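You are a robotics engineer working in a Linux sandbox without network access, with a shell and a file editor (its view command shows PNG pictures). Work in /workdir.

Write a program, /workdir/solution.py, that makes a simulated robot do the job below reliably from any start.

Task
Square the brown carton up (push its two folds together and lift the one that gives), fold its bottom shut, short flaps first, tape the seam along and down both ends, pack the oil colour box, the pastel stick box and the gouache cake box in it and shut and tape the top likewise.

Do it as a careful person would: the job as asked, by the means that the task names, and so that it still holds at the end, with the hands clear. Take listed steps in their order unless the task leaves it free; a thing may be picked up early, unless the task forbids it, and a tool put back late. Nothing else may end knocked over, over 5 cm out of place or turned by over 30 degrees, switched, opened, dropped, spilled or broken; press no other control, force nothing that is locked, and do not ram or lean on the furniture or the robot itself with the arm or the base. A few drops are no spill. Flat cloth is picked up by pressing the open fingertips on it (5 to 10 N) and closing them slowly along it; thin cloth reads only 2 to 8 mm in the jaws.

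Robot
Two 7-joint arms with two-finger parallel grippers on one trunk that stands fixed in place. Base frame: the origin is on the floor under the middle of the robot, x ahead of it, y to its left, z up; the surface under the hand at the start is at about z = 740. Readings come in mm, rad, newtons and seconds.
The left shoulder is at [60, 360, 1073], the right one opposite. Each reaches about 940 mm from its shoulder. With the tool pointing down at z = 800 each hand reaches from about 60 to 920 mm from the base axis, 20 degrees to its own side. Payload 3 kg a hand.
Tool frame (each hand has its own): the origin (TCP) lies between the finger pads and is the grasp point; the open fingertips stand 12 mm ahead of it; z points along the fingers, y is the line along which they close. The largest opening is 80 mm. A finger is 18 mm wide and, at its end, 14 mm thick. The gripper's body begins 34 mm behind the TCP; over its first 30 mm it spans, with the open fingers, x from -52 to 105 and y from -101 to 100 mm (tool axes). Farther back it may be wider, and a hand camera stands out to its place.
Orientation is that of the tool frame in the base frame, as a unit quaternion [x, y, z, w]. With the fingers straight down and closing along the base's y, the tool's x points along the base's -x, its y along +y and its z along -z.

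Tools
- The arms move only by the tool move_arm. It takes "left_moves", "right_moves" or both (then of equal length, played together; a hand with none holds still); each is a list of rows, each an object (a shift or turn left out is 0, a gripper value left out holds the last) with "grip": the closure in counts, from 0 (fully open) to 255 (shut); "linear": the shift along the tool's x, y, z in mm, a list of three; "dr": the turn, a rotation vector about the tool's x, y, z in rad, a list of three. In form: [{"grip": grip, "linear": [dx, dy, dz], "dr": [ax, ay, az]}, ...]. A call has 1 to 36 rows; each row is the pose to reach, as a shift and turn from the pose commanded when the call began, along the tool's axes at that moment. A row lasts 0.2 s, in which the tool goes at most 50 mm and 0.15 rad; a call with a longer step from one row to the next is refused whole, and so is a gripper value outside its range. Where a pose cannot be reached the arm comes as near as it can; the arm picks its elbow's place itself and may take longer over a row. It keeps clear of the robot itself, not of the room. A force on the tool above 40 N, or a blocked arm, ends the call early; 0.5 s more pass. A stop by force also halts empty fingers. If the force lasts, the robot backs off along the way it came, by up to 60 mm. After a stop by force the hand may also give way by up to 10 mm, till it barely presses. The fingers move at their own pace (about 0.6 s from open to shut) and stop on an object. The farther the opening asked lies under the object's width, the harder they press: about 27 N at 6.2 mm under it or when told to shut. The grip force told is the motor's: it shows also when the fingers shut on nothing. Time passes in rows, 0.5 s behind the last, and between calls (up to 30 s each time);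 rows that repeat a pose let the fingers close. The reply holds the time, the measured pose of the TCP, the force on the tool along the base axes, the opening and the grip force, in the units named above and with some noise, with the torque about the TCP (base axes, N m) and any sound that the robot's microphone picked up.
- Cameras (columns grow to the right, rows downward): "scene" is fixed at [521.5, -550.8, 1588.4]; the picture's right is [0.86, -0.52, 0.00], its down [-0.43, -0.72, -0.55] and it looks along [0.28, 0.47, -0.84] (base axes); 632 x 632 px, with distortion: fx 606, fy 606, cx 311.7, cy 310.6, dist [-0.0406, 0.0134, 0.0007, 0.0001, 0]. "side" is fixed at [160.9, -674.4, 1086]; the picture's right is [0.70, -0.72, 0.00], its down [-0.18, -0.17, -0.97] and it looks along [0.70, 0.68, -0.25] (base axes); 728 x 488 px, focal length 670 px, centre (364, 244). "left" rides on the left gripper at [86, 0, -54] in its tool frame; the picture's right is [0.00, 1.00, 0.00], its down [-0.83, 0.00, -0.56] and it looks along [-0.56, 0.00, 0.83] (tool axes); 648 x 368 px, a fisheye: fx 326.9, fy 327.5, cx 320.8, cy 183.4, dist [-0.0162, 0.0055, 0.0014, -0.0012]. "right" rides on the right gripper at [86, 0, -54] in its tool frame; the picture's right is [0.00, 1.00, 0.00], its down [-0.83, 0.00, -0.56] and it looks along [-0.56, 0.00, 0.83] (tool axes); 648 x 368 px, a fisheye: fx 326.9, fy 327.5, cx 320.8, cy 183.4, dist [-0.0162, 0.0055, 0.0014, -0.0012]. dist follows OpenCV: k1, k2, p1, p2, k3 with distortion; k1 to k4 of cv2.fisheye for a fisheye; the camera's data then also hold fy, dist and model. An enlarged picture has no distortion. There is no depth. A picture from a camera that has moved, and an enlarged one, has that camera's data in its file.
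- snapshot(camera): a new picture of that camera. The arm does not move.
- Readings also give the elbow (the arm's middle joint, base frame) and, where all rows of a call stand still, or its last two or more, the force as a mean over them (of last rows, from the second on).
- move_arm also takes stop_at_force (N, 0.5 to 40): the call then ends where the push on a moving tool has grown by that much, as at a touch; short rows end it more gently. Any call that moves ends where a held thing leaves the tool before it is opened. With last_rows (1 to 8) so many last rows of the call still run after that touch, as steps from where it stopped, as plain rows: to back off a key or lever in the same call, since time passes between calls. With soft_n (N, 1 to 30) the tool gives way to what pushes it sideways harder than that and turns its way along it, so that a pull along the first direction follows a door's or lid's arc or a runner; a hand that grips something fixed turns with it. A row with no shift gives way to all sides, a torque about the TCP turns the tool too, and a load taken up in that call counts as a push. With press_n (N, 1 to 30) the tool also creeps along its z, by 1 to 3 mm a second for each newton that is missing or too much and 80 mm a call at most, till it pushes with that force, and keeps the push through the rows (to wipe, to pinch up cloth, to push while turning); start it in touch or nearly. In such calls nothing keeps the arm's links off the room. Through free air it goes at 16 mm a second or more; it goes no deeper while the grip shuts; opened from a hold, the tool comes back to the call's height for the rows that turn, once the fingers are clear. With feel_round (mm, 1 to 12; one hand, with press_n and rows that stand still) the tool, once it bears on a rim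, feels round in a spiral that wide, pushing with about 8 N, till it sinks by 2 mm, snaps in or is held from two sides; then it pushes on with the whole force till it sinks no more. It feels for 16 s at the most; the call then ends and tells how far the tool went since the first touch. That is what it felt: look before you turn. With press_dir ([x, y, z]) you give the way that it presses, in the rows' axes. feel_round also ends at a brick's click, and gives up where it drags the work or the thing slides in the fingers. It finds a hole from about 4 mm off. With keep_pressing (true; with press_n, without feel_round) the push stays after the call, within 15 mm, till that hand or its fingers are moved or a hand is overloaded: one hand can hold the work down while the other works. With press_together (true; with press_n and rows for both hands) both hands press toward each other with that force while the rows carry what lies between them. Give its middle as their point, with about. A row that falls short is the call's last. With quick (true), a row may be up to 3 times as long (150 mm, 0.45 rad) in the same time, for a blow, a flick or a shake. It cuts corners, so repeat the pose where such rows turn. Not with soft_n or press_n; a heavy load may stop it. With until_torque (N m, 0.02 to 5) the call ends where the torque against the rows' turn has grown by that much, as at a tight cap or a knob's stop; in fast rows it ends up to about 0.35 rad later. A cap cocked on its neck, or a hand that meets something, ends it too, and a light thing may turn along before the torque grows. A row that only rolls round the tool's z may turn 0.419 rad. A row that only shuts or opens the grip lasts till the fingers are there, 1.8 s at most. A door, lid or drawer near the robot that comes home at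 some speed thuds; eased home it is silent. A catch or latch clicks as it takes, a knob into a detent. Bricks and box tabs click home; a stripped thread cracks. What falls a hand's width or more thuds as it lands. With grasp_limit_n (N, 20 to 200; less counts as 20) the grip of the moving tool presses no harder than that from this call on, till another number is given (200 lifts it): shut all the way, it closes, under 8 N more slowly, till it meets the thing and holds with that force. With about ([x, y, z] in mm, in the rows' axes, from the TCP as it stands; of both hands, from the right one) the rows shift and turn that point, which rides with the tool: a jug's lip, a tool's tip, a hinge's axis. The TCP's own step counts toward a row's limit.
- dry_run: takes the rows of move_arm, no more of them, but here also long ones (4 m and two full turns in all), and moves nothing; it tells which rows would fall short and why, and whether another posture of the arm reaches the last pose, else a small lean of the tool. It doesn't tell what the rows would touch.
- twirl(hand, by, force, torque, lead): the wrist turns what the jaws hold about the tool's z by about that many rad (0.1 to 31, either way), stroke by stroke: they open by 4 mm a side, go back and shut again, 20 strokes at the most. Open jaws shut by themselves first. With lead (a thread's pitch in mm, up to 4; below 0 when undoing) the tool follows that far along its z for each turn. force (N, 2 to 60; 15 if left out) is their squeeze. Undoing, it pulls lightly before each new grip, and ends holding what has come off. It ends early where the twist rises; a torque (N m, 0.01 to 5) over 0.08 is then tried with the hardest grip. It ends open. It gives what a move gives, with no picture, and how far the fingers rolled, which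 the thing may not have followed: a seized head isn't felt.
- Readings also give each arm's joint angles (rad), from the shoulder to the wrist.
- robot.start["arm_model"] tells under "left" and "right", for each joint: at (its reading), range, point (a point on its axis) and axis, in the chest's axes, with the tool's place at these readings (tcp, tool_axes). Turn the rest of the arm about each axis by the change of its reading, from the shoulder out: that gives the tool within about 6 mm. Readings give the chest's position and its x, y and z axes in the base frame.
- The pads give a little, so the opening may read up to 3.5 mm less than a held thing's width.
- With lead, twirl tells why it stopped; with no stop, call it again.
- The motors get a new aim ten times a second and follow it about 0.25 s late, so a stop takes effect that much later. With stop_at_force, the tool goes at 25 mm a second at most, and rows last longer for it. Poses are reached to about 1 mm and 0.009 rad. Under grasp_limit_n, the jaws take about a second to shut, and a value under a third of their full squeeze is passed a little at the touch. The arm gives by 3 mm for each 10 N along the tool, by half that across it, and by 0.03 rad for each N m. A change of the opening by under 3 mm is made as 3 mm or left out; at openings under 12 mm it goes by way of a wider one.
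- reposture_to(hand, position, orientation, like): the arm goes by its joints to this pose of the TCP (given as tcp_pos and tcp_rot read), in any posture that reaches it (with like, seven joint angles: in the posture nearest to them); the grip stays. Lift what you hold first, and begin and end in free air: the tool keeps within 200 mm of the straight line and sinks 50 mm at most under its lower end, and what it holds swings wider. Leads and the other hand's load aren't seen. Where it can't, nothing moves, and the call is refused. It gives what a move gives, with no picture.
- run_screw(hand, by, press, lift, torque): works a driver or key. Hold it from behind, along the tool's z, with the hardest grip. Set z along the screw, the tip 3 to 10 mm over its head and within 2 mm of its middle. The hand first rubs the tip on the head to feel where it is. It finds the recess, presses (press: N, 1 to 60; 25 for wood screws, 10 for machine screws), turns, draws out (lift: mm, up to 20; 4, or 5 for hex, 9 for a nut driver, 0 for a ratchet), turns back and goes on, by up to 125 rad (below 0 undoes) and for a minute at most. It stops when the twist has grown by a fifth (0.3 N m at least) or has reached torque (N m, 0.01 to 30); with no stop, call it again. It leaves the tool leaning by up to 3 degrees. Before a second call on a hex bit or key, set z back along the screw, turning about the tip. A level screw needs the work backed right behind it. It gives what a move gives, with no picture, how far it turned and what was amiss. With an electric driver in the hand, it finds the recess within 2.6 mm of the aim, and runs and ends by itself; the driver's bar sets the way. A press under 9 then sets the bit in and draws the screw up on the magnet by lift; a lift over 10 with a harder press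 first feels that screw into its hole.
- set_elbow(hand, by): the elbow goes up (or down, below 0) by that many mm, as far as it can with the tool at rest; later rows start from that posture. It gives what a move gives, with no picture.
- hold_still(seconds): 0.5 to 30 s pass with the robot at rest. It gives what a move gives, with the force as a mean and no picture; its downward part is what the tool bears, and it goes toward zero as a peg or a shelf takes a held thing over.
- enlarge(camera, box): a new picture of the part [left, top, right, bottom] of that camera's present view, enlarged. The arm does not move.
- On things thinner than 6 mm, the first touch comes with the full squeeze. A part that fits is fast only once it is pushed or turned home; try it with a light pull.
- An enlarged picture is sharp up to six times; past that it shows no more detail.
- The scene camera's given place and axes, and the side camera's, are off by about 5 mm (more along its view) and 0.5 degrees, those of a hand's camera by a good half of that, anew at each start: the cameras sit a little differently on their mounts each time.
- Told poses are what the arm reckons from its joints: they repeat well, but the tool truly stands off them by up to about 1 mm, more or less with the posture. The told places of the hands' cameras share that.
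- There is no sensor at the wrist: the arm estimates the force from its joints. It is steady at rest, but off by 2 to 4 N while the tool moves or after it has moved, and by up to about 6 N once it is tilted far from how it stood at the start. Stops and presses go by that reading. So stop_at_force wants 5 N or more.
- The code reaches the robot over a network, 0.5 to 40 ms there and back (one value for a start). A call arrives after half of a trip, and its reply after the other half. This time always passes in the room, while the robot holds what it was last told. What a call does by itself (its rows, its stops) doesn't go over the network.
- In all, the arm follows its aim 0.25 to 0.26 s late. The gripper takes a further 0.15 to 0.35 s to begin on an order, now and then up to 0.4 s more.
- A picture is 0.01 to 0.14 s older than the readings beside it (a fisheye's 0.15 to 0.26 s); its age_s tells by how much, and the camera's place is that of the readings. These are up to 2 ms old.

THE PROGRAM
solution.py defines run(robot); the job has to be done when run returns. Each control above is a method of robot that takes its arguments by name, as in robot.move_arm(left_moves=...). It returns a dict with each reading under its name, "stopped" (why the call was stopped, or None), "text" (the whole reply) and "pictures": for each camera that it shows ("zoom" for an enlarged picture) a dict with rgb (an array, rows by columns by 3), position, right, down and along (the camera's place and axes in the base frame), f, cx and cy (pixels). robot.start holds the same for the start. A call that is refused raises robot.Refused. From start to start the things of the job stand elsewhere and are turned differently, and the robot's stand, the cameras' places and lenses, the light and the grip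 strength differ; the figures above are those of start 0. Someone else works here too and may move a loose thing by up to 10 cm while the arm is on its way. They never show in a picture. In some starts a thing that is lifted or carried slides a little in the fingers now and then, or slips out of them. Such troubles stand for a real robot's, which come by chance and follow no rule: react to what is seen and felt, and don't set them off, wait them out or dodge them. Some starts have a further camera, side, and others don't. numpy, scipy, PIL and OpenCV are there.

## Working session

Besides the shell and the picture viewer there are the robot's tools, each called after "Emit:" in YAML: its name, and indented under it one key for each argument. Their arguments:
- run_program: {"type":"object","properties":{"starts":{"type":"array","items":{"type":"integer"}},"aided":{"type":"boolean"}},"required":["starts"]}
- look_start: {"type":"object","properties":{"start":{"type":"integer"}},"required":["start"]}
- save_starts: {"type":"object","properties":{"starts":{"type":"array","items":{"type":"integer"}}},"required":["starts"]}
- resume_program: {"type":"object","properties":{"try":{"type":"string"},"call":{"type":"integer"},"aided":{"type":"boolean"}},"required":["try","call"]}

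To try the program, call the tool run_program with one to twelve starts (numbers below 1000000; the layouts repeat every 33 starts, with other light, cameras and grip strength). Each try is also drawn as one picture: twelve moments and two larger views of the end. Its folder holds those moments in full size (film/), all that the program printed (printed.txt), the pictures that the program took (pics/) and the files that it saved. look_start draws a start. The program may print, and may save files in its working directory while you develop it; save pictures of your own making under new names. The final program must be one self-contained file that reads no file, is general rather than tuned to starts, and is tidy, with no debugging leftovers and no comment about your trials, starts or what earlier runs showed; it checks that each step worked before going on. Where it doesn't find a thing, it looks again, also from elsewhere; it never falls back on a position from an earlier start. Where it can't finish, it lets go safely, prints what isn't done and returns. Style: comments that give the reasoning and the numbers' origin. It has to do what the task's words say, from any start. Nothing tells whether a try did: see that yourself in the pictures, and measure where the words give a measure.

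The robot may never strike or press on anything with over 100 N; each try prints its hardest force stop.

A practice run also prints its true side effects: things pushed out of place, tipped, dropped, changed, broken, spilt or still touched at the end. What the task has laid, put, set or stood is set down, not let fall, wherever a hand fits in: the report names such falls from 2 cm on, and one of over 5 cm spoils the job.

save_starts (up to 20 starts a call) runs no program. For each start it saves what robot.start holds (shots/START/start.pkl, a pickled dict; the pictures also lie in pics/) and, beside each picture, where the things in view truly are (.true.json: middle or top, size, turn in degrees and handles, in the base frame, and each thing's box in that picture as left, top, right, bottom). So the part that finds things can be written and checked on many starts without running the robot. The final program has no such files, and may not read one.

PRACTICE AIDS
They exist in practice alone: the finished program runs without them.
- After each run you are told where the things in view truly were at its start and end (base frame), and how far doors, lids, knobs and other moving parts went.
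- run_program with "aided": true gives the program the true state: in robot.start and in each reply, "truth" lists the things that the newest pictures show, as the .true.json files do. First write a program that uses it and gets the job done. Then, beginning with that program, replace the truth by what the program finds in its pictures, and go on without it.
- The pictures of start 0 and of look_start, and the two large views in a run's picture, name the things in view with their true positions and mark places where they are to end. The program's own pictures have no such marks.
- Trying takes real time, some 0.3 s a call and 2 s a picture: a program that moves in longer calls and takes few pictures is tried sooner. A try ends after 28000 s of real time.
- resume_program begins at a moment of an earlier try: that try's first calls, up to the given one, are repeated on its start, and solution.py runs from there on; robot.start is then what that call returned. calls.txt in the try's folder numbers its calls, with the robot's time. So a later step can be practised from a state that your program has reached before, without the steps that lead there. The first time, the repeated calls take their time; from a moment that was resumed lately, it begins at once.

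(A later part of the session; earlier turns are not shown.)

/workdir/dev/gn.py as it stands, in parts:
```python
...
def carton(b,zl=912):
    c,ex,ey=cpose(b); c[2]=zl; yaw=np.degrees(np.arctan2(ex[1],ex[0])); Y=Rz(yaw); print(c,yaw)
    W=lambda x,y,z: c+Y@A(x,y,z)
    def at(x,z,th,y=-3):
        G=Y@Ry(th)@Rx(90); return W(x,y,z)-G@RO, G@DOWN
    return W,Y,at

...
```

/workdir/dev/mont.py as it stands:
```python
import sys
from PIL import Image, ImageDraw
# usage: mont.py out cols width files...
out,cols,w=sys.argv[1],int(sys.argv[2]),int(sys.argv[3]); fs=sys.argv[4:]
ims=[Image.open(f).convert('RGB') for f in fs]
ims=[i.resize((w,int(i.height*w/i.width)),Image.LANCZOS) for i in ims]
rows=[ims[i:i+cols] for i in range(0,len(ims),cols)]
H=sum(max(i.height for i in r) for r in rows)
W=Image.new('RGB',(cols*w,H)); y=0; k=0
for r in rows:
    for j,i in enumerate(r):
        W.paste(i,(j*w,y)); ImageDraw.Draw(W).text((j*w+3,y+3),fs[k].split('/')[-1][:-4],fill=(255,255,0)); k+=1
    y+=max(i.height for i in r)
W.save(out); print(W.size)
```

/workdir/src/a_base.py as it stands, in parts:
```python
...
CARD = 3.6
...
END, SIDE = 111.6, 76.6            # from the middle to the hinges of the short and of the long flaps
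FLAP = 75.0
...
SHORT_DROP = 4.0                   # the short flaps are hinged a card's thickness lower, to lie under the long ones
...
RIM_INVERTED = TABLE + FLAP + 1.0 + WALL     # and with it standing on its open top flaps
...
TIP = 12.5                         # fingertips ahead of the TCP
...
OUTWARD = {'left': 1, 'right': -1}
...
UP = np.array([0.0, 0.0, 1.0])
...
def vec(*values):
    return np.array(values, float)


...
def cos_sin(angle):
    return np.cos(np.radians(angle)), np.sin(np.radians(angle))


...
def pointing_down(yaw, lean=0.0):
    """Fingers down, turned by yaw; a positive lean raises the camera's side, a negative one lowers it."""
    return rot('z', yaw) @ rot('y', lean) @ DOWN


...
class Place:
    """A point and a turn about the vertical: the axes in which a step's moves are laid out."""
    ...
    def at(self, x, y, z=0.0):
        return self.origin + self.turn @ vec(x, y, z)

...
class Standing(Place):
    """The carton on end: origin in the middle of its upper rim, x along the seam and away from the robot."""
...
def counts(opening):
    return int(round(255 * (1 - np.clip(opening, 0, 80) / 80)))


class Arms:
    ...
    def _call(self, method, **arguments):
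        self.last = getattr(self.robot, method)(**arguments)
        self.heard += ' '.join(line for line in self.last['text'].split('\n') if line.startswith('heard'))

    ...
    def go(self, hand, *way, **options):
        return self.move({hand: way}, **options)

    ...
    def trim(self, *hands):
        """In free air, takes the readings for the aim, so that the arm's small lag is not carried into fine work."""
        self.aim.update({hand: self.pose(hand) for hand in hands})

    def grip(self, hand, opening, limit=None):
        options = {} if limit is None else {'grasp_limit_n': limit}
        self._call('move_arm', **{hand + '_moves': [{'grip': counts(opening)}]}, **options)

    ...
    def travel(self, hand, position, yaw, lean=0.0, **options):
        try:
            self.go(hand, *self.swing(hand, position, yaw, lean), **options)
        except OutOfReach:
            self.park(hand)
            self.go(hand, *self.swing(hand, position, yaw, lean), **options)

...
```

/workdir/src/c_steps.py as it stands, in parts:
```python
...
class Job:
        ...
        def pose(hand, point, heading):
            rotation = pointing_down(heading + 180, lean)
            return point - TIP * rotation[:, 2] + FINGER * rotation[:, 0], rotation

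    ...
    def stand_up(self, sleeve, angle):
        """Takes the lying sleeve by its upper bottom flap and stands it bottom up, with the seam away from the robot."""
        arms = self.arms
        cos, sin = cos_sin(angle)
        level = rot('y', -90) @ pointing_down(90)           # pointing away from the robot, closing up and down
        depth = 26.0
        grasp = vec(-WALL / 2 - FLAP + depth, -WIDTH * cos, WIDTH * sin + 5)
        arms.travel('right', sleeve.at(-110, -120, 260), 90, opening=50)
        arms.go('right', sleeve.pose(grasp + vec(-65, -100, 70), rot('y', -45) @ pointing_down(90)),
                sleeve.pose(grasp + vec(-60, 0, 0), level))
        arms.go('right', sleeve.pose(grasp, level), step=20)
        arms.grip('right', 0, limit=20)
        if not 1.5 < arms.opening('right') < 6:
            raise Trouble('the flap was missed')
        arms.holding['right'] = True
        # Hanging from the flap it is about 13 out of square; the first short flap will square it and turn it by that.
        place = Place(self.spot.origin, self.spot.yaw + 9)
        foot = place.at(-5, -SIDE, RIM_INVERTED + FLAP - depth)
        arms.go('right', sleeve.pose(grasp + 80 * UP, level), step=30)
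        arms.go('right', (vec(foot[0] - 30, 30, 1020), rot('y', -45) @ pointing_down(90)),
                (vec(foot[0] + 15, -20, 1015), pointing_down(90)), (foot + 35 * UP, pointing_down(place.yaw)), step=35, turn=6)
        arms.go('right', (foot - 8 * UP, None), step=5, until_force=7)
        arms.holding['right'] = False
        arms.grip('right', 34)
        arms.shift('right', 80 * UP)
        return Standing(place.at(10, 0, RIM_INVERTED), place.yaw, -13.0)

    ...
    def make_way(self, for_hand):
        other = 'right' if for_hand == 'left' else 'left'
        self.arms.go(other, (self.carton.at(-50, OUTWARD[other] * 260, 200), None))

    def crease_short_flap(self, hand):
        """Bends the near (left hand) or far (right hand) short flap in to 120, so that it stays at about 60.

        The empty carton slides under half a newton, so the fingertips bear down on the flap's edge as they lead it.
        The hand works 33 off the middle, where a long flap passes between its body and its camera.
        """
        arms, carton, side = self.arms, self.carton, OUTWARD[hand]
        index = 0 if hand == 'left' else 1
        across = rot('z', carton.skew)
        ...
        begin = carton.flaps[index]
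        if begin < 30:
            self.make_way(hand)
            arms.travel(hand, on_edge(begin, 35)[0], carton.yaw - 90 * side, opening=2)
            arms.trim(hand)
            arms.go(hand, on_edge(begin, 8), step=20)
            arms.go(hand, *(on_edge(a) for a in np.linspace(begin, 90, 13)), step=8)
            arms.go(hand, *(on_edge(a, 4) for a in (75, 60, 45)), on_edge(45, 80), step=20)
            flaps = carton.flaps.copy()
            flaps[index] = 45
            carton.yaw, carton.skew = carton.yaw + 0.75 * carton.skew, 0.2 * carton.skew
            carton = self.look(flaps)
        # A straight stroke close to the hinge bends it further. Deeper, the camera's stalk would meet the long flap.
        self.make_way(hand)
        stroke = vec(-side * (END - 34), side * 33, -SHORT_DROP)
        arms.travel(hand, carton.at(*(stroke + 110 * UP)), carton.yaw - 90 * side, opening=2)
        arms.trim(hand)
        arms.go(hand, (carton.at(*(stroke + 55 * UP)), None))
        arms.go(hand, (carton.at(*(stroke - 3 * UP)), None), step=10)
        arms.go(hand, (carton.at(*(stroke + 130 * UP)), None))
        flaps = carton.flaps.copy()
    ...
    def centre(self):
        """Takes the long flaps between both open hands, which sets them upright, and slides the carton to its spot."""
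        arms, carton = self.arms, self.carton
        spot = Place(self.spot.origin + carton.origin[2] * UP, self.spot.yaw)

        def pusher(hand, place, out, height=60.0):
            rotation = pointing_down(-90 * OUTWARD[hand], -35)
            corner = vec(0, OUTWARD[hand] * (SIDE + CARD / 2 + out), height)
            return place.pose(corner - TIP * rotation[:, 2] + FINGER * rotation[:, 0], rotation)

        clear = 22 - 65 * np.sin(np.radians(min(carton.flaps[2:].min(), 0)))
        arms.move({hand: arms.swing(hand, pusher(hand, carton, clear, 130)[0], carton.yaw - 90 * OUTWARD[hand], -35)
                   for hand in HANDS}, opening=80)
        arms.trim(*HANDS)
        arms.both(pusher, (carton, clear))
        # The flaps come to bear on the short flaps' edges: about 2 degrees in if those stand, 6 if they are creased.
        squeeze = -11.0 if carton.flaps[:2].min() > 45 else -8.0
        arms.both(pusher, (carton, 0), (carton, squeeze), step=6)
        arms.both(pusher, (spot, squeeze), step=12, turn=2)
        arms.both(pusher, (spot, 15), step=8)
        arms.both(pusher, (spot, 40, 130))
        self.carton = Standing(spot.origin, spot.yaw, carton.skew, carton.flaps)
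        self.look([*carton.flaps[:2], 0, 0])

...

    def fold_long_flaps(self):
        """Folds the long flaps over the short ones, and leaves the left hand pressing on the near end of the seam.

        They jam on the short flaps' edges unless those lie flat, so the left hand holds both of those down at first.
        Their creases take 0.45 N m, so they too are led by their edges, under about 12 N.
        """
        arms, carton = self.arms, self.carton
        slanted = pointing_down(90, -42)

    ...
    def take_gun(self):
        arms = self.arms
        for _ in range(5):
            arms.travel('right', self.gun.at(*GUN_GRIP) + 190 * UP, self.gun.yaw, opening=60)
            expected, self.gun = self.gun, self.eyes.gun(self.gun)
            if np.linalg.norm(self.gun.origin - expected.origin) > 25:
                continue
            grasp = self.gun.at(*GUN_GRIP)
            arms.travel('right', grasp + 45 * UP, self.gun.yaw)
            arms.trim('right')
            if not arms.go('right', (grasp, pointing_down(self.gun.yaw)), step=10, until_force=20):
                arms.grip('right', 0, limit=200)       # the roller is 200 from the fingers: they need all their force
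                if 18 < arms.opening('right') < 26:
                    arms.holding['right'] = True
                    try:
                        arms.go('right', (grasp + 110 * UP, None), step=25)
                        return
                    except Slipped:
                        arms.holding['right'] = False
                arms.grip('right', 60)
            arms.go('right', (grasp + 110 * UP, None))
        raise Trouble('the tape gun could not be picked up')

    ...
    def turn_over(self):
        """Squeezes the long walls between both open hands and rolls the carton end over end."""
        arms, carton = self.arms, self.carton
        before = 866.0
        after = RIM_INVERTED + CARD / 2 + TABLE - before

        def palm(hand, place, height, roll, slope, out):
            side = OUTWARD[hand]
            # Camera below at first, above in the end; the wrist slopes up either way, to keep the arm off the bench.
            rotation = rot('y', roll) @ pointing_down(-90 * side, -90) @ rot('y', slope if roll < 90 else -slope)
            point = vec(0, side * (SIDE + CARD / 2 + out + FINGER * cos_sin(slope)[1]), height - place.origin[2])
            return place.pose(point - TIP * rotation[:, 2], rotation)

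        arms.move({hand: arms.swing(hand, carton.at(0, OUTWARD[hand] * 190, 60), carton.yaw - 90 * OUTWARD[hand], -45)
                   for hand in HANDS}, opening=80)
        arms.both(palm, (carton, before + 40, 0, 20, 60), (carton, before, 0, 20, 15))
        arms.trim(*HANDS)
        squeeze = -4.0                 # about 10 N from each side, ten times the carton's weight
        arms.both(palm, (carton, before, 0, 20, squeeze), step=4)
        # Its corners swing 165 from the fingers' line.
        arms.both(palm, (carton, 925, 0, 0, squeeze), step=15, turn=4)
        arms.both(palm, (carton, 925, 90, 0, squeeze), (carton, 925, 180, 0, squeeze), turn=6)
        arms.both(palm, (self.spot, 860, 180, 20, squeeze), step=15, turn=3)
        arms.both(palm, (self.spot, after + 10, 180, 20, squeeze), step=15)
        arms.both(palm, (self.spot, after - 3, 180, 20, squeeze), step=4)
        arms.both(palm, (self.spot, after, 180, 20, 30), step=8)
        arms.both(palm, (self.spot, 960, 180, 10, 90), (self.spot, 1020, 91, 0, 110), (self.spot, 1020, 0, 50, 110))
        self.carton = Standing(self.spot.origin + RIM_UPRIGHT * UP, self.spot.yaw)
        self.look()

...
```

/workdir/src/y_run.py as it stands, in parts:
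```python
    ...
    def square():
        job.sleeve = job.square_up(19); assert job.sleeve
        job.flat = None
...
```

```bash
cd /workdir && python3 - <<'E'
p='src/a_base.py'; s=open(p).read()
s=s.replace('''    def grip(self, hand, opening, limit=None):
        options = {} if limit is None else {'grasp_limit_n': limit}
        self._call('move_arm', **{hand + '_moves': [{'grip': counts(opening)}]}, **options)''','''    def grip(self, hand, opening, limit=200):
        """A limit on the force stays, and slows the fingers, until it is lifted by 200."""
        self._call('move_arm', **{hand + '_moves': [{'grip': counts(opening)}]}, grasp_limit_n=limit)''')
open(p,'w').write(s)
p='src/c_steps.py'; s=open(p).read()
s=s.replace("arms.grip('right', 0, limit=200)       # the","arms.grip('right', 0)       # the")
s=s.replace('''        # Hanging from the flap it is about 13 out of square; the first short flap will square it and turn it by that.
        place = Place(self.spot.origin, self.spot.yaw + 9)
        foot = place.at(-5, -SIDE, RIM_INVERTED + FLAP - depth)''','''        # It is still 17 out of square. The first short flap will square it, which turns it by that and shifts it.
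        place = Place(self.spot.at(-6, -20), self.spot.yaw + 15)
        foot = place.at(-21, -SIDE + 3, RIM_INVERTED + FLAP - depth)''')
s=s.replace("return Standing(place.at(10, 0, RIM_INVERTED), place.yaw, -13.0)","return Standing(place.at(0, 0, RIM_INVERTED), place.yaw, -17.0)")
s=s.replace("carton.yaw, carton.skew = carton.yaw + 0.75 * carton.skew, 0.2 * carton.skew","""carton.origin = carton.at(0, -1.5 * carton.skew)
            carton.yaw, carton.skew = carton.yaw + carton.skew, 0.2 * carton.skew""")
i=s.index("        # A straight stroke close to the hinge"); j=s.index("        flaps = carton.flaps.copy()\n        flaps[index] = 60")
s=s[:i]+'''        # A second stroke, on its face, bends it further. Deeper, the camera's stalk would meet the long flap.
        def on_face(angle, above=0.0):
            cos, sin = cos_sin(min(angle, 90))
            inward = 54 * sin - CARD / 2 * cos - 14        # the shut fingers are 28 thick; their inner edge leads
            below = 27 * cos_sin(max(angle - 90, 0))[1]    # and past 90 their outer one, 27 from the hinge
            return carton.pose(vec(-side * (END - inward), side * 33, -SHORT_DROP)
                               + (54 * cos + CARD / 2 * sin - below + TIP + above) * UP, rotation)

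        begin = carton.flaps[index]
        self.make_way(hand)
        arms.travel(hand, on_face(begin, 60)[0], carton.yaw - 90 * side, opening=2)
        arms.trim(hand)
        arms.go(hand, on_face(begin, 10))
        arms.go(hand, *(on_face(a) for a in (*np.linspace(begin, 90, 5), 128)), step=8)
        arms.go(hand, on_face(90), on_face(70, 3), on_face(55, 10), on_face(55, 90), step=25)
'''+s[j:]
s=s.replace("rotation = pointing_down(-90 * OUTWARD[hand], -35)\n            corner","rotation = pointing_down(-90 * OUTWARD[hand], -25)\n            corner")
s=s.replace("carton.yaw - 90 * OUTWARD[hand], -35)\n                   for","carton.yaw - 90 * OUTWARD[hand], -25)\n                   for")
s=s.replace("before = 866.0","before = 849.0")
s=s.replace("(carton, before + 40, 0, 20, 60), (carton, before, 0, 20, 15)","(carton, before + 40, 0, 20, 60), (carton, before, 0, 10, 15)")
s=s.replace("(carton, before, 0, 20, squeeze)","(carton, before, 0, 10, squeeze)")
s=s.replace("(carton, 925, ","(carton, 915, ").replace("180, 20, squeeze","180, 10, squeeze").replace("after, 180, 20, 30","after, 180, 10, 25")
s=s.replace("# Its corners swing 165 from","# Its corners swing 156 from")
open(p,'w').write(s)
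E
dev/callat 047 square; dev/m
```

```text
runs/047_start23 t=141.6
94 139.3 s move_arm
95 141.6 s move_arm
96 144.1 s move_arm
```

Emit:
resume_program:
  try: "047_start23"
  call: 95
  aided: true

```text
start 23: the program ran to its end; ended at 364 s after 117 calls; force stops 0; side effects: none; picture: runs/051_start23/film.png
truly, at the start (base frame, mm): brown carton middle [675.0, -85.0, 742.0], turned -90.0 degrees; oil colour box middle [626.0, 223.0, 755.0], turned 42.0 degrees; brown carton inside top [633.0, -85.0, 818.0], turned -90.0 degrees; pastel stick box middle [867.0, 157.0, 753.0], turned 64.0 degrees; gouache cake box middle [730.0, 188.0, 751.0], turned -84.0 degrees; brown carton back bottom flap middle [589.0, -235.0, 751.0], turned to 0.0 degrees (shut 90.0, open 0.0); brown carton front bottom flap middle [589.0, -85.0, 742.0], turned to 0.0 degrees (shut 90.0, open 0.0); brown carton back wall middle [675.0, -235.0, 751.0], turned to 178.0 degrees (shut 90.0, open 0.0); brown carton right bottom flap middle [593.0, -270.0, 744.0], turned to -0.0 degrees (shut 90.0, open 0.0); brown carton left bottom flap middle [593.0, -50.0, 748.0], turned to 0.0 degrees (shut 90.0, open 0.0); brown carton right wall middle [675.0, -270.0, 744.0], turned to 2.0 degrees (shut 90.0, open 0.0); brown carton left wall middle [675.0, -50.0, 748.0], turned to 2.0 degrees (shut 90.0, open 0.0); brown carton back top flap middle [761.0, -235.0, 751.0], turned to 0.0 degrees (shut 90.0, open 0.0); brown carton front top flap middle [761.0, -85.0, 742.0], turned to 0.0 degrees (shut 90.0, open 0.0); brown carton right top flap middle [757.0, -270.0, 744.0], turned to -0.0 degrees (shut 90.0, open 0.0); brown carton left top flap middle [757.0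, -50.0, 748.0], turned to 0.0 degrees (shut 90.0, open 0.0)
truly, at the end (base frame, mm): brown carton middle [633.0, 1.0, 790.0], turned -6.0 degrees; oil colour box middle [584.0, 254.0, 755.0], turned 0.0 degrees; brown carton inside top [625.0, -75.0, 748.0], turned -6.0 degrees; pastel stick box middle [582.0, 359.0, 753.0], turned 0.0 degrees; gouache cake box middle [726.0, 255.0, 751.0], turned 0.0 degrees; brown carton front top flap middle [633.0, 1.0, 876.0], turned to 0.8 degrees (shut 90.0, open 0.0); brown carton back top flap middle [622.0, -151.0, 876.0], turned to 0.6 degrees (shut 90.0, open 0.0); brown carton left top flap middle [516.0, -64.0, 872.0], turned to 0.1 degrees (shut 90.0, open 0.0); brown carton back wall middle [622.0, -152.0, 790.0], turned to 91.8 degrees (shut 90.0, open 0.0); brown carton right top flap middle [739.0, -86.0, 872.0], turned to -0.1 degrees (shut 90.0, open 0.0); brown carton left wall middle [516.0, -64.0, 790.0], turned to 88.2 degrees (shut 90.0, open 0.0); brown carton front bottom flap middle [629.0, -37.0, 742.0], turned to 90.3 degrees (shut 90.0, open 0.0); brown carton back bottom flap middle [626.0, -114.0, 742.0], turned to 90.3 degrees (shut 90.0, open 0.0); brown carton right wall middle [739.0, -87.0, 790.0], turned to 88.2 degrees (shut 90.0, open 0.0); brown carton left bottom flap middle [554.0, -67.0, 746.0], turned to 89.9 degrees (shut 90.0, open 0.0); brown carton right bottom flap middle [700.0, -84.0, 746.0], turned to 89.9 degrees (shut 90.0, open 0.0)
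truly, parts that move: brown carton back bottom flap turns from 90 (shut) to 0 (open) degrees: 0 at the start, -1.9 to 90.4 on the way, 90.3 at the end; brown carton front bottom flap turns from 90 (shut) to 0 (open) degrees: 0 at the start, -4.6 to 90.3 on the way, 90.3 at the end; brown carton back wall turns from 90 (shut) to 0 (open) degrees: 178 at the start, 46.8 to 178 on the way, 91.8 at the end; brown carton right bottom flap turns from 90 (shut) to 0 (open) degrees: -0 at the start, -0 to 115.7 on the way, 89.9 at the end; brown carton left bottom flap turns from 90 (shut) to 0 (open) degrees: 0 at the start, 0 to 115.8 on the way, 89.9 at the end; brown carton right wall turns from 90 (shut) to 0 (open) degrees: 2 at the start, 2 to 133.2 on the way, 88.2 at the end; brown carton left wall turns from 90 (shut) to 0 (open) degrees: 2 at the start, 2 to 133.2 on the way, 88.2 at the end; brown carton back top flap turns from 90 (shut) to 0 (open) degrees: 0 at the start, -0.1 to 4 on the way, 0.6 at the end
restored square mismatch 0.5
lying Place(origin=array([663.,  49., 740.]), yaw=2.0) 69.9 expected Place(origin=array([661.,  51., 740.]), yaw=2.0)
  t=178 standing [619.5 -95.  912. ] yaw 8.7 skew -16.6 [-0.  0.  0. -0.]
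== stand at t=178.0
  t=191 standing [619.5 -65.  912. ] yaw -8.7 skew -3.7 [-0.  43.5 -0.9 -4.6]
  t=202 standing [619.5 -64.  912. ] yaw -9.5 skew -2.9 [-0.  57.8 -0.9 -4.6]
  t=217 standing [619.5 -61.5 912. ] yaw -6.9 skew -3.2 [43.4 57.5 -1.5 -4.5]
  t=229 standing [616.5 -59.  912. ] yaw -6.2 skew -3.2 [57.8 57.4 -1.5 -4.5]
== shorts at t=228.8
  t=240 standing [624.5 -71.  912. ] yaw -6.4 skew -2.2 [57.7 57.4  0.7  0.2]
== centre at t=240.5
== longs at t=269.3
== gun at t=279.5
== tape at t=316.8
  t=333 standing [625. -77. 912.] yaw -9.8 skew -1.5 [90.  90.  90.3 90.3]
== back at t=332.8
Traceback (most recent call last):
  File "solution.py", line 636, in look
    self.carton = self.eyes.standing(self.carton)
                  ~~~~~~~~~~~~~~~~~~^^^^^^^^^^^^^
  File "solution.py", line 323, in standing
    self.hover(guess, guess.origin[2] + 255)
    ~~~~~~~~~~^^^^^^^^^^^^^^^^^^^^^^^^^^^^^^
  File "solution.py", line 311, in hover
    arms.move({h: arms.swing(h, place.at(-50, OUTWARD[h] * 140) * vec(1, 1, 0) + z * UP, place.yaw - 90 * OUTWARD[h]) for h in HANDS}, opening=80)
    ~~~~~~~~~^^^^^^^^^^^^^^^^^^^^^^^^^^^^^^^^^^^^^^^^^^^^^^^^^^^^^^^^^^^^^^^^^^^^^^^^^^^^^^^^^^^^^^^^^^^^^^^^^^^^^^^^^^^^^^^^^^^^^^^^^^^^^^^^^^^^^
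  File "solution.py", line 204, in move
    raise Trouble(stopped) if stopped else OutOfReach('a pose was out of reach')
<run_path>.OutOfReach: a pose was out of reach
```

```bash
cd /workdir; dev/lg 051 "crease|centre|fold|gun|tape|turn|spread|pack|pick|release" 120 200 | sed 's/ t90//; s/crease_short_flap/csf/; s/fold_long_flaps/flf/'
```

```text
180.8 csf:664 R[730.6 -111.5 1028.1]F[0.1 3. 2.6]o2m68 C[630 -19 864] y-171.0 phi72 b -0 0 0 -0 t 0 0 -0 0
181.8 csf:666 R[730.6 -111.8 1000.1]F[0.5 1.9 2.8]o2m67 C[630 -19 864] y-171.0 phi72 b -0 0 0 -0 t 0 0 -0 0
187.3 csf:667 R[655. -100.5 923.]F[1.1 1.7 4.3]o2m72 C[636 11 864] y171.0 phi87 b -0 89 -1 -5 t 0 0 1 1
189.4 csf:668 R[677.5 -104.7 1054.4]F[0.4 1.8 1.7]o2m78 C[636 10 864] y171.0 phi86 b -0 44 -1 -5 t 0 0 1 1
194.4 csf:684 R[703. -111.2 1020.5]F[-0.6 1.8 1.8]o3m73 C[636 10 864] y171.0 phi86 b -0 44 -1 -5 t 0 0 1 1
195.3 csf:686 R[703. -111.9 971.1]F[0.6 1.3 2.6]o3m70 C[636 10 864] y171.0 phi86 b -0 44 -1 -5 t 0 0 1 1
198.4 csf:687 R[687. -108.4 910.8]F[1.9 3.7 9.9]o3m68 C[636 12 864] y170.0 phi87 b -0 116 -1 -5 t 0 0 0 1
200.3 csf:688 R[695.5 -110.2 1042.5]F[0.4 1.7 2.4]o3m75 C[636 11 864] y171.0 phi87 b -0 58 -1 -5 t 0 0 0 1
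205.9 csf:664 L[509.7 -12.4 1027.4]F[0.7 -0.1 1.9]o48m62 C[636 11 864] y171.0 phi87 b -0 58 -1 -5 t 0 0 0 1
206.8 csf:666 L[510.8 -11.5 1000.6]F[0.3 -0.6 2.3]o29m60 C[636 11 864] y171.0 phi87 b -0 58 -1 -5 t 0 0 0 1
212.3 csf:667 L[586.2 -28.4 923.6]F[0. -0.4 4.4]o3m73 C[630 13 864] y173.0 phi87 b 89 58 -2 -4 t -0 0 1 -0
214.4 csf:668 L[562.7 -22.3 1055.1]F[0.5 0.5 0.1]o3m75 C[633 14 864] y173.0 phi86 b 43 58 -2 -4 t -0 0 1 0
220.4 csf:684 L[533.9 -18.1 1020.5]F[0.9 -0.5 0.6]o48m66 C[633 14 864] y173.0 phi86 b 43 58 -2 -4 t -0 0 1 0
221.3 csf:686 L[534.6 -17. 971.3]F[1.5 -1. 0.5]o28m64 C[627 18 864] y174.0 phi86 b 50 57 -2 -4 t -0 0 1 0
224.5 csf:687 L[552.6 -20.2 909.8]F[-1.8 0.9 10.9]o2m65 C[631 15 864] y173.0 phi87 b 116 57 -2 -4 t -0 0 1 -0
226.4 csf:688 L[541.9 -18.3 1043.8]F[-0.6 -1.6 -0.3]o2m69 C[629 17 864] y174.0 phi87 b 58 57 -2 -4 t -0 0 1 0
231.3 centre:704 L[629.3 59.4 1050.]F[0.5 1.1 0.1]o80m70 R[603.2 -177. 1049.6]F[1.4 -0.7 2.1]o80m54 C[629 17 864] y174.0 phi87 b 58 57 -2 -4 t -0 0 1 0
233.0 centre:707 L[629.2 60.6 980.]F[-0.6 1.2 1.3]o80m66 R[604. -177.2 979.5]F[0.2 -0.7 3.5]o80m51 C[629 17 864] y174.0 phi87 b 58 57 -2 -4 t -0 0 1 0
234.9 centre:710 L[627.7 27.5 980.9]F[1.5 12.4 2.]o80m69 R[609.3 -144.3 981.1]F[-1.5 -12. 2.2]o80m53 C[631 18 864] y174.0 phi90 b 58 57 5 5 t -0 0 1 2
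235.8 centre:711 L[636.8 11.9 981.5]F[1.3 14.2 1.8]o80m72 R[619.1 -160.3 980.1]F[-1.9 -10.5 3.2]o80m54 C[629 4 866] y174.0 t91 phi90 b 58 58 5 5 t -0 0 2 1
237.9 centre:712 L[637.7 31.6 979.3]F[-1.1 0.7 0.9]o80m71 R[614.8 -181.3 979.6]F[1.1 0.8 2.5]o80m53 C[636 5 864] y174.0 phi87 b 58 57 1 0 t -0 0 2 1
238.8 centre:713 L[639.9 57. 1048.7]F[1.4 0.5 0.3]o80m72 R[612.7 -206.6 1049.5]F[1.2 1.8 0.]o80m55 C[636 5 864] y174.0 phi87 b 58 57 1 0 t -0 0 2 1
243.3 flf:750 L[628.2 -38.9 1031.7]F[0.6 -0.8 0.5]o80m72 C[636 5 864] y174.0 phi87 b 58 57 1 0 t -0 0 2 1
244.2 flf:752 L[628.5 -36.9 974.5]F[1.5 -0.5 3.4]o80m70 C[636 5 864] y174.0 phi87 b 58 57 1 0 t -0 0 2 1
245.9 flf:753 L[628.7 -36.7 922.5]F[1.1 0.6 4.5]o80m66 C[636 4 864] y174.0 phi87 b 90 90 -0 -0 t -0 0 2 1
247.7 flf:754 R[685.5 -162. 1058.5]F[-0.4 0.3 1.6]o3m70 C[636 4 864] y174.0 phi87 b 90 90 -0 -0 t -0 0 2 1
248.6 flf:756 R[684.9 -162.7 1008.5]F[0.2 1.4 3.2]o3m67 C[636 4 864] y174.0 phi87 b 90 90 -0 -0 t -0 0 2 1
251.7 flf:757 R[690.1 -116.7 983.1]F[0.1 -2. 10.5]o3m70 C[636 5 864] y174.0 phi87 b 90 90 38 -0 t -0 0 1 1
254.2 flf:758 L[578.4 55.8 1062.1]F[1.7 -1.2 0.2]o80m69 C[636 5 864] y174.0 phi87 b 88 83 38 -0 t -0 0 1 1
257.7 flf:760 R[693. -92.5 927.6]F[0.2 0.9 17.3]o3m71 C[636 2 864] y174.0 phi87 b 90 90 90 -0 t -0 0 3 0
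258.4 flf:761 R[693. -92.5 927.4]F[-1.6 1. 24.6]o3m71 C[636 2 864] y174.0 phi87 b 90 90 90 -0 t -0 0 3 0
260.7 flf:762 L[543. 17.3 1054.6]F[0.9 0.8 1.3]o40m46 C[636 2 864] y174.0 phi88 b 90 90 90 -0 t -0 0 3 0
261.6 flf:764 L[543.2 17.8 1012.1]F[2. -0.1 0.7]o24m45 C[636 2 864] y174.0 phi88 b 90 90 90 -0 t -0 0 3 0
267.5 flf:765 L[534.6 -61.7 942.6]F[0. 3. 27.9]o2m40 C[636 1 864] y174.0 phi88 b 90 90 90 78 t -0 0 4 -1
268.2 flf:766 L[534.5 -62.1 942.3]F[0.4 3.3 37.3]o2m40 C[636 1 864] y174.0 phi88 b 90 90 90 79 t -0 0 4 -1
269.3 flf:767 R[682.9 -172.3 1005.1]F[1. 0. 2.2]o3m67 C[640 -4 864] y170.0 phi88 b 90 90 90 90 t -0 0 0 0
272.2 take_gun:775 R[652.6 -492.9 958.5]F[1.2 3.8 2.6]o60m63 C[640 -4 864] y170.0 phi88 b 90 90 90 90 t -0 nan 0 0
274.0 take_gun:780 R[653.4 -492.4 813.9]F[-0.4 0.8 1.3]o60m62 C[640 -4 864] y170.0 phi88 b 90 90 90 90 t -0 nan 0 1
276.3 take_gun:782 R[654. -492.8 768.7]F[0.4 1.5 2.1]o60m62 C[640 -4 864] y170.0 phi88 b 90 90 90 90 t -0 nan 0 1
278.0 take_gun:783 R[653.6 -492.7 769.]F[-0.9 2.9 6.1]o22m62 C[640 -4 864] y170.0 phi88 b 90 90 90 90 t -0 nan 0 1
279.5 take_gun:787 R[653.7 -492.7 878.5]F[-0.8 0.9 -4.2]o22m62 C[640 -4 864] y170.0 phi88 b 90 90 90 90 t -0 nan 0 1
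285.4 tape:824 R[784.6 -91.6 1127.3]F[1.8 1.3 -0.6]o22m65 C[640 -4 864] y170.0 phi88 b 90 90 90 90 t -0 nan 0 0
286.7 tape:825 R[780. -91.3 1051.9]F[1.8 -0.7 0.5]o22m60 C[640 -4 864] y170.0 phi88 b 90 90 90 90 t -0 nan 0 0
288.2 tape:827 R[758.4 -90.3 1053.2]F[8.2 -0.9 -0.1]o22m64 C[640 -4 864] y170.0 phi88 b 90 90 90 90 t -0 nan 0 0
290.5 tape:828 R[758.3 -90.6 1102.4]F[5.5 -1. -2.4]o22m68 C[640 -4 864] y170.0 phi88 b 90 90 90 90 t -0 nan 0 0 heard: rip, rip
292.6 tape:829 R[741.8 -88.7 1121.7]F[8.6 -1.5 10.5]o22m71 C[640 -4 864] y170.0 phi88 b 90 90 90 90 t -0 nan 0 0 heard: rip
296.5 tape:830 R[616.8 -72.5 1122.]F[1.9 0.7 4.8]o22m55 C[640 -4 864] y170.0 phi88 b 90 90 90 90 t -0 nan 0 0 heard: rip, rip, rip
297.2 tape:837 L[525.2 -59.3 951.1]F[0.5 -0.7 0.7]o2m42 C[640 -4 864] y170.0 phi88 b 90 90 90 90 t -0 nan 0 1
300.9 tape:838 L[631.2 -11.5 937.7]F[0.7 3.3 0.3]o2m64 C[640 -4 864] y170.0 phi88 b 90 90 90 90 t -0 0 nan 1
302.1 tape:840 L[630.9 -12.1 928.5]F[-2.6 3.8 15.2]o2m63 C[640 -4 864] y170.0 phi88 b 90 90 90 90 t -0 0 nan 0
307.8 tape:842 R[378.6 -46.9 1058.5]F[3.2 -0.1 6.6]o22m14 C[640 -4 864] y170.0 phi88 b 90 90 90 90 t -0 0 nan 0 heard: rip, rip, rip, rip [7 -17 16 162 117 77 -23]
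309.7 tape:843 R[364.1 -44.2 1054.1]F[-6.1 0.1 2.5]o22m12 C[641 -4 864] y170.0 phi88 b 90 90 90 90 t -0 0 nan 1 heard: rip [8 -19 17 164 118 77 -20]
312.0 tape:844 R[365.3 -45.1 988.5]F[-3.6 0.8 1.4]o22m13 C[641 -4 864] y170.0 phi88 b 90 90 90 90 t -0 0 nan 1 heard: rip [7 -5 16 162 118 80 -32]
313.5 tape:846 R[392.9 -48.3 1011.5]F[-3.9 0.8 -2.1]o22m17 C[641 -4 864] y170.0 phi88 b 90 90 90 90 t -0 0 nan 1 heard: snap
315.6 tape:849 R[304.1 -38.1 1097.1]F[2.1 0.7 -2.2]o22m3 C[641 -4 864] y170.0 phi88 b 90 90 90 90 t -0 0 nan 1 [16 -40 19 172 125 71 -16]
316.8 tape:850 L[631.3 48. 1013.1]F[0. 3.2 0.2]o2m65 C[640 -2 864] y170.0 phi88 b 90 90 90 90 t -0 0 nan 1
325.9 return_gun:797 R[654.2 -493.3 790.3]F[-1.7 2.1 -3.]o22m63 C[640 -2 864] y170.0 phinan b nan 90 90 nan t nan 0 1 nan
327.4 return_gun:799 R[654.6 -493.2 769.3]F[-2.4 1.5 0.9]o22m63 C[640 -2 864] y170.0 phinan b nan 90 90 nan t nan 0 1 nan
328.5 return_gun:801 R[653.6 -492.9 768.3]F[-1.6 1.6 1.6]o60m63 C[640 -2 864] y170.0 phinan b nan 90 90 nan t nan 0 1 nan
329.9 return_gun:802 R[653.5 -492.7 917.8]F[-1.1 0.7 1.3]o60m62 C[640 -2 864] y170.0 phinan b 90 90 90 nan t nan 0 1 nan
334.7 turn_over:878 L[656.6 111.6 970.7]F[-0.7 1.9 0.3]o80m70 R[593. -264.2 971.6]F[2.8 0.9 1.6]o80m45 C[640 -2 864] y170.0 phi88 b 90 90 90 90 t -0 0 1 1
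336.4 turn_over:880 L[642. 29.7 851.3]F[1.6 4.8 1.]o80m49 R[606.9 -183.3 850.6]F[0.9 -1.9 5.4]o80m55 C[640 -2 864] y170.0 phi88 b 90 90 90 90 t -0 0 1 1
337.9 turn_over:883 L[640.9 14.2 849.4]F[0.7 12.2 -0.2]o80m49 R[609.6 -167.5 851.]F[0.1 -9.2 3.]o80m55 C[640 -1 864] y170.0 phi88 b 90 90 90 90 t -0 0 1 1
339.5 turn_over:885 L[642. 13.2 912.7]F[1.9 12. -0.7]o80m51 R[610.9 -166.1 914.1]F[1.1 -7.4 3.2]o80m53 C[642 -1 930] y170.0 phi88 b 90 90 90 90 t -0 0 1 1
346.2 turn_over:886 L[641.9 13.3 913.8]F[1.6 13.6 1.]o80m53 R[610.1 -166. 914.4]F[0.9 -7.8 4.]o80m53 C[637 -1 898] y-10.0 t89 phi88 b 90 90 90 90 t -0 0 1 1
347.5 turn_over:887 L[636.9 16.5 860.7]F[1.7 12.9 1.3]o80m54 R[617.2 -166.5 861.4]F[1. -6.8 3.2]o80m58 C[633 1 842] y-6.0 t89 phi88 b 90 90 90 90 t -0 0 1 1
348.8 turn_over:888 L[637.1 16.8 815.5]F[1.4 11.9 2.2]o80m48 R[616.7 -166.6 815.6]F[1.5 -8. 4.]o80m58 C[633 1 797] y-6.0 t89 phi88 b 90 90 90 90 t -0 0 1 1
350.1 turn_over:889 L[637.1 16.8 805.1]F[0.7 12. 6.6]o80m46 R[617.3 -166.7 805.7]F[-1.4 -8.3 9.4]o80m57 C[633 1 790] y-6.0 phi88 b 90 90 90 90 t -0 0 1 1
351.4 turn_over:890 L[638.6 41.9 805.5]F[0.9 4.4 1.]o80m47 R[613.2 -191.1 807.2]F[3. 1.2 3.3]o80m57 C[633 1 790] y-6.0 phi88 b 90 90 90 90 t -0 0 1 1
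357.7 turn_over:891 L[647. 127.2 1028.3]F[1.3 2.6 -0.1]o80m67 R[605.2 -275.2 1030.2]F[0.4 -0.1 3.1]o80m51 C[633 1 790] y-6.0 phi88 b nan 90 90 90 t -0 0 1 1
```

```bash
cd /workdir && grep -n "def longs" -A45 dev/cl.py | cut -c1-200 | head -70; for r in 029 030; do grep -n "def run" -A30 runs/${r}_*/solution.py | tail -30 | cut -c1-200; cut -c1-170 runs/${r}_*/printed.txt | head -24; done
```

```text
260:def run(robot):
261-    b=Bot(robot); b.snap('side'); b.snap('right'); zl=912
262-    c,ex,ey=cpose(b); c[2]=zl; yaw=np.degrees(np.arctan2(ex[1],ex[0])); Y=Rz(yaw); print(c,yaw)
263-    def W(x,y,z): return c+Y@A(x,y,z)
264-    RR=Y@Rx(42)@updown(90)
265-    def B(th,i,x=70):
266-        co,s=cs(th); n=A(0,-co,s); u=A(0,s,co)
267-        return W(*(A(x,-76.6,0)+u*(76-i)+n*1.8))-RR[:,2]*12.5+RR[:,0]*np.interp(th,[40,90],[-2,7]),RR
268-    b.go(right=[B(0,-60),B(0,-10)],tag=None); ft(b,'pre')
269-    b.go(right=[B(t,i) for t,i in ((0,3),(8,3),(16,3),(24,3))],step=6,tag=None); ft(b,'24')
270-    b.go(right=[B(t,i) for t,i in ((32,2),(40,2))],step=6,tag=None); ft(b,'40')
271-    b.go(left=[(W(0,36,60),None),(W(-20,40,110),None),(W(-60,120,150),Y@updown(-45))],tag=None); ft(b,'left up')
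272-    b.go(right=[B(t,i) for t,i in ((50,1),(60,0))],step=8,tag=None); ft(b,'60')
273-    b.go(right=[B(t,i) for t,i in ((70,0),(80,0),(88,0))],step=8,tag=None); ft(b,'88'); b.snap('side')
274-    c,ex,ey=cpose(b); c[2]=zl; yaw=np.degrees(np.arctan2(ex[1],ex[0])); Y=Rz(yaw); print(c,yaw)
275-    RL=Y@Ry(-30)@DOWN
276-    def L(th,i):
277-        co,s=cs(th); n=A(0,co,s); u=A(0,-s,co)
278-        return W(*(A(-92,76.6,0)+u*(76-i)+n*1.8))-RL[:,2]*12.5-RL[:,0]*9,RL
279-    b.go(left=[L(0,-50),L(0,-10)],lgrip=255,tag=None); ft(b,'left round')
280-    b.go(left=[L(t,i) for t,i in ((0,3),(8,3),(16,3),(24,3))],step=6,tag=None); ft(b,'24')
281-    b.go(left=[L(t,i) for t,i in ((32,2),(40,2),(50,1),(60,0))],step=8,tag=None); ft(b,'60')
282-    b.go(left=[L(t,i) for t,i in ((70,0),(80,0),(90,0))],step=8,tag=None); ft(b,'90')
283-    p,R=b.cmd['left']
284-    b.go(left=[(p-A(0,0,4),R)],tag=None); ft(b,'press')
285-    p,R=b.cmd['right']
286-    b.go(right=[(p-R[:,2]*120,R)],tag=None); ft(b,'right off')
287-    b.snap('side'); b.snap('scene'); b.snap('left')
[631. -48. 912.] -9.546766921403842
 pre L[638.5 -17.1 924.3]F[-0.1 -0.1  3.9] R[ 686.7 -143.8 1009.1]F[ 1.3 -0.2  3. ] C[647  27 864] y170.0 t90 phi87 bot r89 l89 b-1 f-1 top 0 0 1 1 
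 24 L[637.7 -17.5 924.5]F[1.3 0.9 3. ] R[ 691.7 -115.6  994.5]F[-1.7 -1.5 11.8] C[647  28 864] y171.0 t90 phi87 bot r89 l89 b20 f-1 top 0 0 -0 2 
 40 L[637.7 -17.7 924.4]F[0.4 0.1 3.3] R[694.8 -97.7 984.1]F[ 0.8 -1.4  9.9] C[647  28 864] y171.0 t90 phi87 bot r89 l89 b36 f-1 top 0 0 -0 2 
 left up L[ 590.3   79.9 1060.3]F[ 1.1 -1.8  0.1] R[694.8 -98.  983.5]F[ 1.8 -1.5  7.8] C[647  28 864] y171.0 t90 phi87 bot r88 l82 b36 f-1 top 0 0 -0 2 
 60 L[ 590.5   80.1 1060.6]F[ 1.  -1.3 -0.2] R[697.5 -81.5 962.3]F[ 0.9 -1.7  8.4] C[647  28 864] y171.0 t90 phi87 bot r89 l86 b59 f-1 top 0 0 0 1 
 88 L[ 590.4   80.1 1060.6]F[ 1.  -1.6 -0.1] R[698.8 -73.  927.8]F[ 0.3  0.3 13.3] C[647  26 864] y171.0 t90 phi87 bot r90 l90 b90 f-1 top 0 0 2 0 
[631.  -49.5 912. ] -9.546766921403842
 left round L[ 553.3   42.1 1012.3]F[ 1.  -0.3  1.5] R[698.8 -73.4 927.8]F[-0.5  0.2 13.6] C[647  25 864] y170.0 t90 phi87 bot r90 l90 b90 f-1 top 0 0 2 0 
 24 L[549.5  14.  996.2]F[-2.   5.  10.5] R[699.8 -76.8 927.6]F[ 0.7 -3.8 12.5] C[645  20 864] y172.0 t90 phi87 bot r90 l90 b90 f15 top 0 0 3 -1 
 60 L[543.9 -24.7 969. ]F[3.8 0.3 8. ] R[700.  -74.5 927.8]F[ 2.7 -0.2 13.1] C[645  22 864] y172.0 t90 phi87 bot r90 l90 b90 f55 top 0 0 2 0 
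 90 L[542.6 -31.5 957.1]F[2.5 2.3 5.1] R[699.9 -73.6 929.1]F[0.2 0.2 5.1] C[646  24 864] y172.0 t90 phi87 bot r90 l90 b89 f68 top 0 0 1 1 stopped in row 3 (left hand): th
 press L[542.2 -32.4 954.1]F[1.7 0.7 6.1] R[699.9 -73.4 929.1]F[0.  0.4 5.4] C[646  24 864] y172.0 t90 phi87 bot r90 l90 b89 f71 top 0 0 1 1 
 right off L[542.3 -32.3 954.4]F[0.4 1.9 7.1] R[ 685.8 -152.4 1016.1]F[2.  1.1 3.1] C[648  20 864] y170.0 t90 phi88 bot r89 l89 b70 f70 top 0 0 1 1 
271:def run(robot):
272-    b=Bot(robot); b.snap('side'); b.snap('right'); zl=912
273-    c,ex,ey=cpose(b); c[2]=zl; yaw=np.degrees(np.arctan2(ex[1],ex[0])); Y=Rz(yaw); print(c,yaw)
274-    def W(x,y,z): return c+Y@A(x,y,z)
275-    p,R=b.cmd['right']; b.go(right=[(p-A(0,0,5),R)],tag=None)
276-    RL=Y@Ry(-30)@DOWN
277-    def L(th,i):
278-        co,s=cs(th); n=A(0,co,s); u=A(0,-s,co)
279-        return W(*(A(-92,76.6,0)+u*(76-i)+n*1.8))-RL[:,2]*12.5-RL[:,0]*9,RL
280-    b.go(left=[L(0,-50),L(0,-10)],lgrip=248,tag=None); ft(b,'left round'); print(b.last['left_opening'])
281-    b.go(left=[L(t,i) for t,i in ((0,4),(8,4),(16,4),(24,4))],step=6,tag=None); ft(b,'24')
282-    b.go(left=[L(t,i) for t,i in ((32,3),(40,2),(50,1),(60,0))],step=8,tag=None); ft(b,'60')
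283-    b.go(left=[L(t,i) for t,i in ((70,0),(80,0),(90,0))],step=8,tag=None); ft(b,'90')
284-    p,R=b.cmd['left']
285-    b.go(left=[(p-A(0,0,6),R)],tag=None); ft(b,'press')
286-    p,R=b.cmd['right']
287-    b.go(right=[(p-R[:,2]*120,R)],tag=None); ft(b,'right off')
288-    look(b,'side',W(0,0,0),90); look(b,'scene',W(0,0,0),90)
289-    getgun(b)
290-    c,ex,ey=cpose(b); c[2]=zl; yaw=np.degrees(np.arctan2(ex[1],ex[0])); Y=Rz(yaw); print(c,yaw)
291-    def at(x,z,th,y=0):
292-        G=Y@Ry(th)@Rx(90); return W(x,y,z)-G@RO, G@DOWN
293-    b.go(right=[at(160,60,30,-250),at(150,40,85,-100),at(145,20,85)],step=35,rstep=0.12,tag=None); gt(b,'over')
294-    b.go(right=[at(140,-55,85)],step=25,tag=None); gt(b,'low')
295-    b.snap('side'); b.snap('scene')
[631.  -49.5 912. ] -9.546766921403842
 left round L[ 554.7   42.5 1013.7]F[1.3 1.  1.9] R[698.8 -73.  927.4]F[-2.6  0.1 22.8] C[647  26 864] y170.0 t90 phi88 bot r90 l90 b90 f-1 top 0 0 2 0 
40.7
 24 L[550.4  15.2 996.2]F[0.4 5.9 7.8] R[699.3 -75.2 927.3]F[-3.3 -3.3 22. ] C[646  23 864] y171.0 t90 phi87 bot r90 l90 b90 f18 top 0 0 3 -1 
 60 L[544.5 -22.9 970.5]F[2.5 2.7 4.9] R[699.5 -74.7 928.6]F[-1.9 -1.1  4.5] C[646  23 864] y171.0 t90 phi87 bot r90 l90 b90 f55 top 0 0 3 -0 stopped in row 8 (left hand)
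 90 L[542.1 -35.1 929.5]F[1.3 0.9 6.2] R[699.9 -74.2 928.3]F[-0.3  0.7  4.1] C[646  25 864] y171.0 t90 phi88 bot r90 l90 b90 f90 top 0 0 1 1 
 press L[542.2 -35.6 928.6]F[ 0.2  3.4 15.8] R[699.5 -74.6 928. ]F[ 0.8 -0.5  3.4] C[646  24 864] y171.0 t90 phi88 bot r90 l90 b90 f90 top 0 0 2 0 
 right off L[542.1 -35.8 928.6]F[ 1.2  1.3 16.3] R[ 686.6 -153.8 1016. ]F[1.4 1.  2.3] C[646  24 864] y171.0 t90 phi88 bot r90 l90 b90 f90 top 0 0 2 0 
[150.1] grip | r p[ 653.4 -493.8  772.5] e[ 0.6 -1.5  3.5] a0.2 F[-1.3  2.2  2.6] o22.0
 lift p[ 653.2 -494.2  872.7] F[-1.5  1.8 -1. ] M[-0.49, 0.17, 0.05] o22.0 g43.0 rel[-54.6  17.    3.4] t0  
[631.5 -51.5 912. ] -8.74616226255521
 over L[542.2 -35.5 928.6]F[ 1.3  1.4 15.9] R[ 792.3  -78.  1132.4]F[ 3.  -0.8  0.4] C[646  24 864] y171.0 t90 phi88 bot r90 l90 b90 f90 top 0 nan 2 0 
 low L[542.2 -36.1 928.6]F[-0.7  3.1 16.5] R[ 786.7  -77.  1057.5]F[ 1.8 -0.8  0.9] C[646  24 864] y171.0 t90 phi88 bot r90 l90 b90 f90 top 0 nan 2 -0 
```

```bash
cd /workdir && dev/lg 051 . 1 600; ls runs/051*/film runs/051*/pics | tr '\n' ' '; cd runs/051*/; python3 ../../dev/mont.py ../../tmp/a.png 2 648 $(ls pics/*.png | tail -2) film/10_* film/11_*
```

```text
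363.8 hover:311 L[616.9 96.1 1063.1]F[-0.3 0.2 1.4]o80m67 R[582.5 -242.7 1062.5]F[0.7 1.4 0.8]o80m2 C[633 1 790] y-6.0 t90 phi88 b 90 90 90 90 t -0 0 1 1 right hand out of reach, approached as far as the arm can: row 26 (row 26: joint 7 at its end (1 is at the shoulder); short by 3.0 mm and 0. [-44 89 116 107 -87 133 -208]
runs/051_start23/film: 00_109s.png 01_122s.png 02_138s.png 03_157s.png 04_181s.png 05_202s.png 06_214s.png 07_239s.png 08_268s.png 09_301s.png 10_335s.png 11_364s.png  runs/051_start23/pics: 121_left.json 121_left.png 122_right.json 122_right.png 140_left.json 140_left.png 141_right.json 141_right.png 150_left.json 150_left.png 151_right.json 151_right.png 159_left.json 159_left.png 160_right.json 160_right.png 168_left.json 168_left.png 169_right.json 169_right.png 177_left.json 177_left.png 178_right.json 178_right.png 187_left.json 187_left.png 188_right.json 188_right.png 207_right.json 207_right.png 238_left.json 238_left.png 239_right.json 239_right.png (1296, 773)
```

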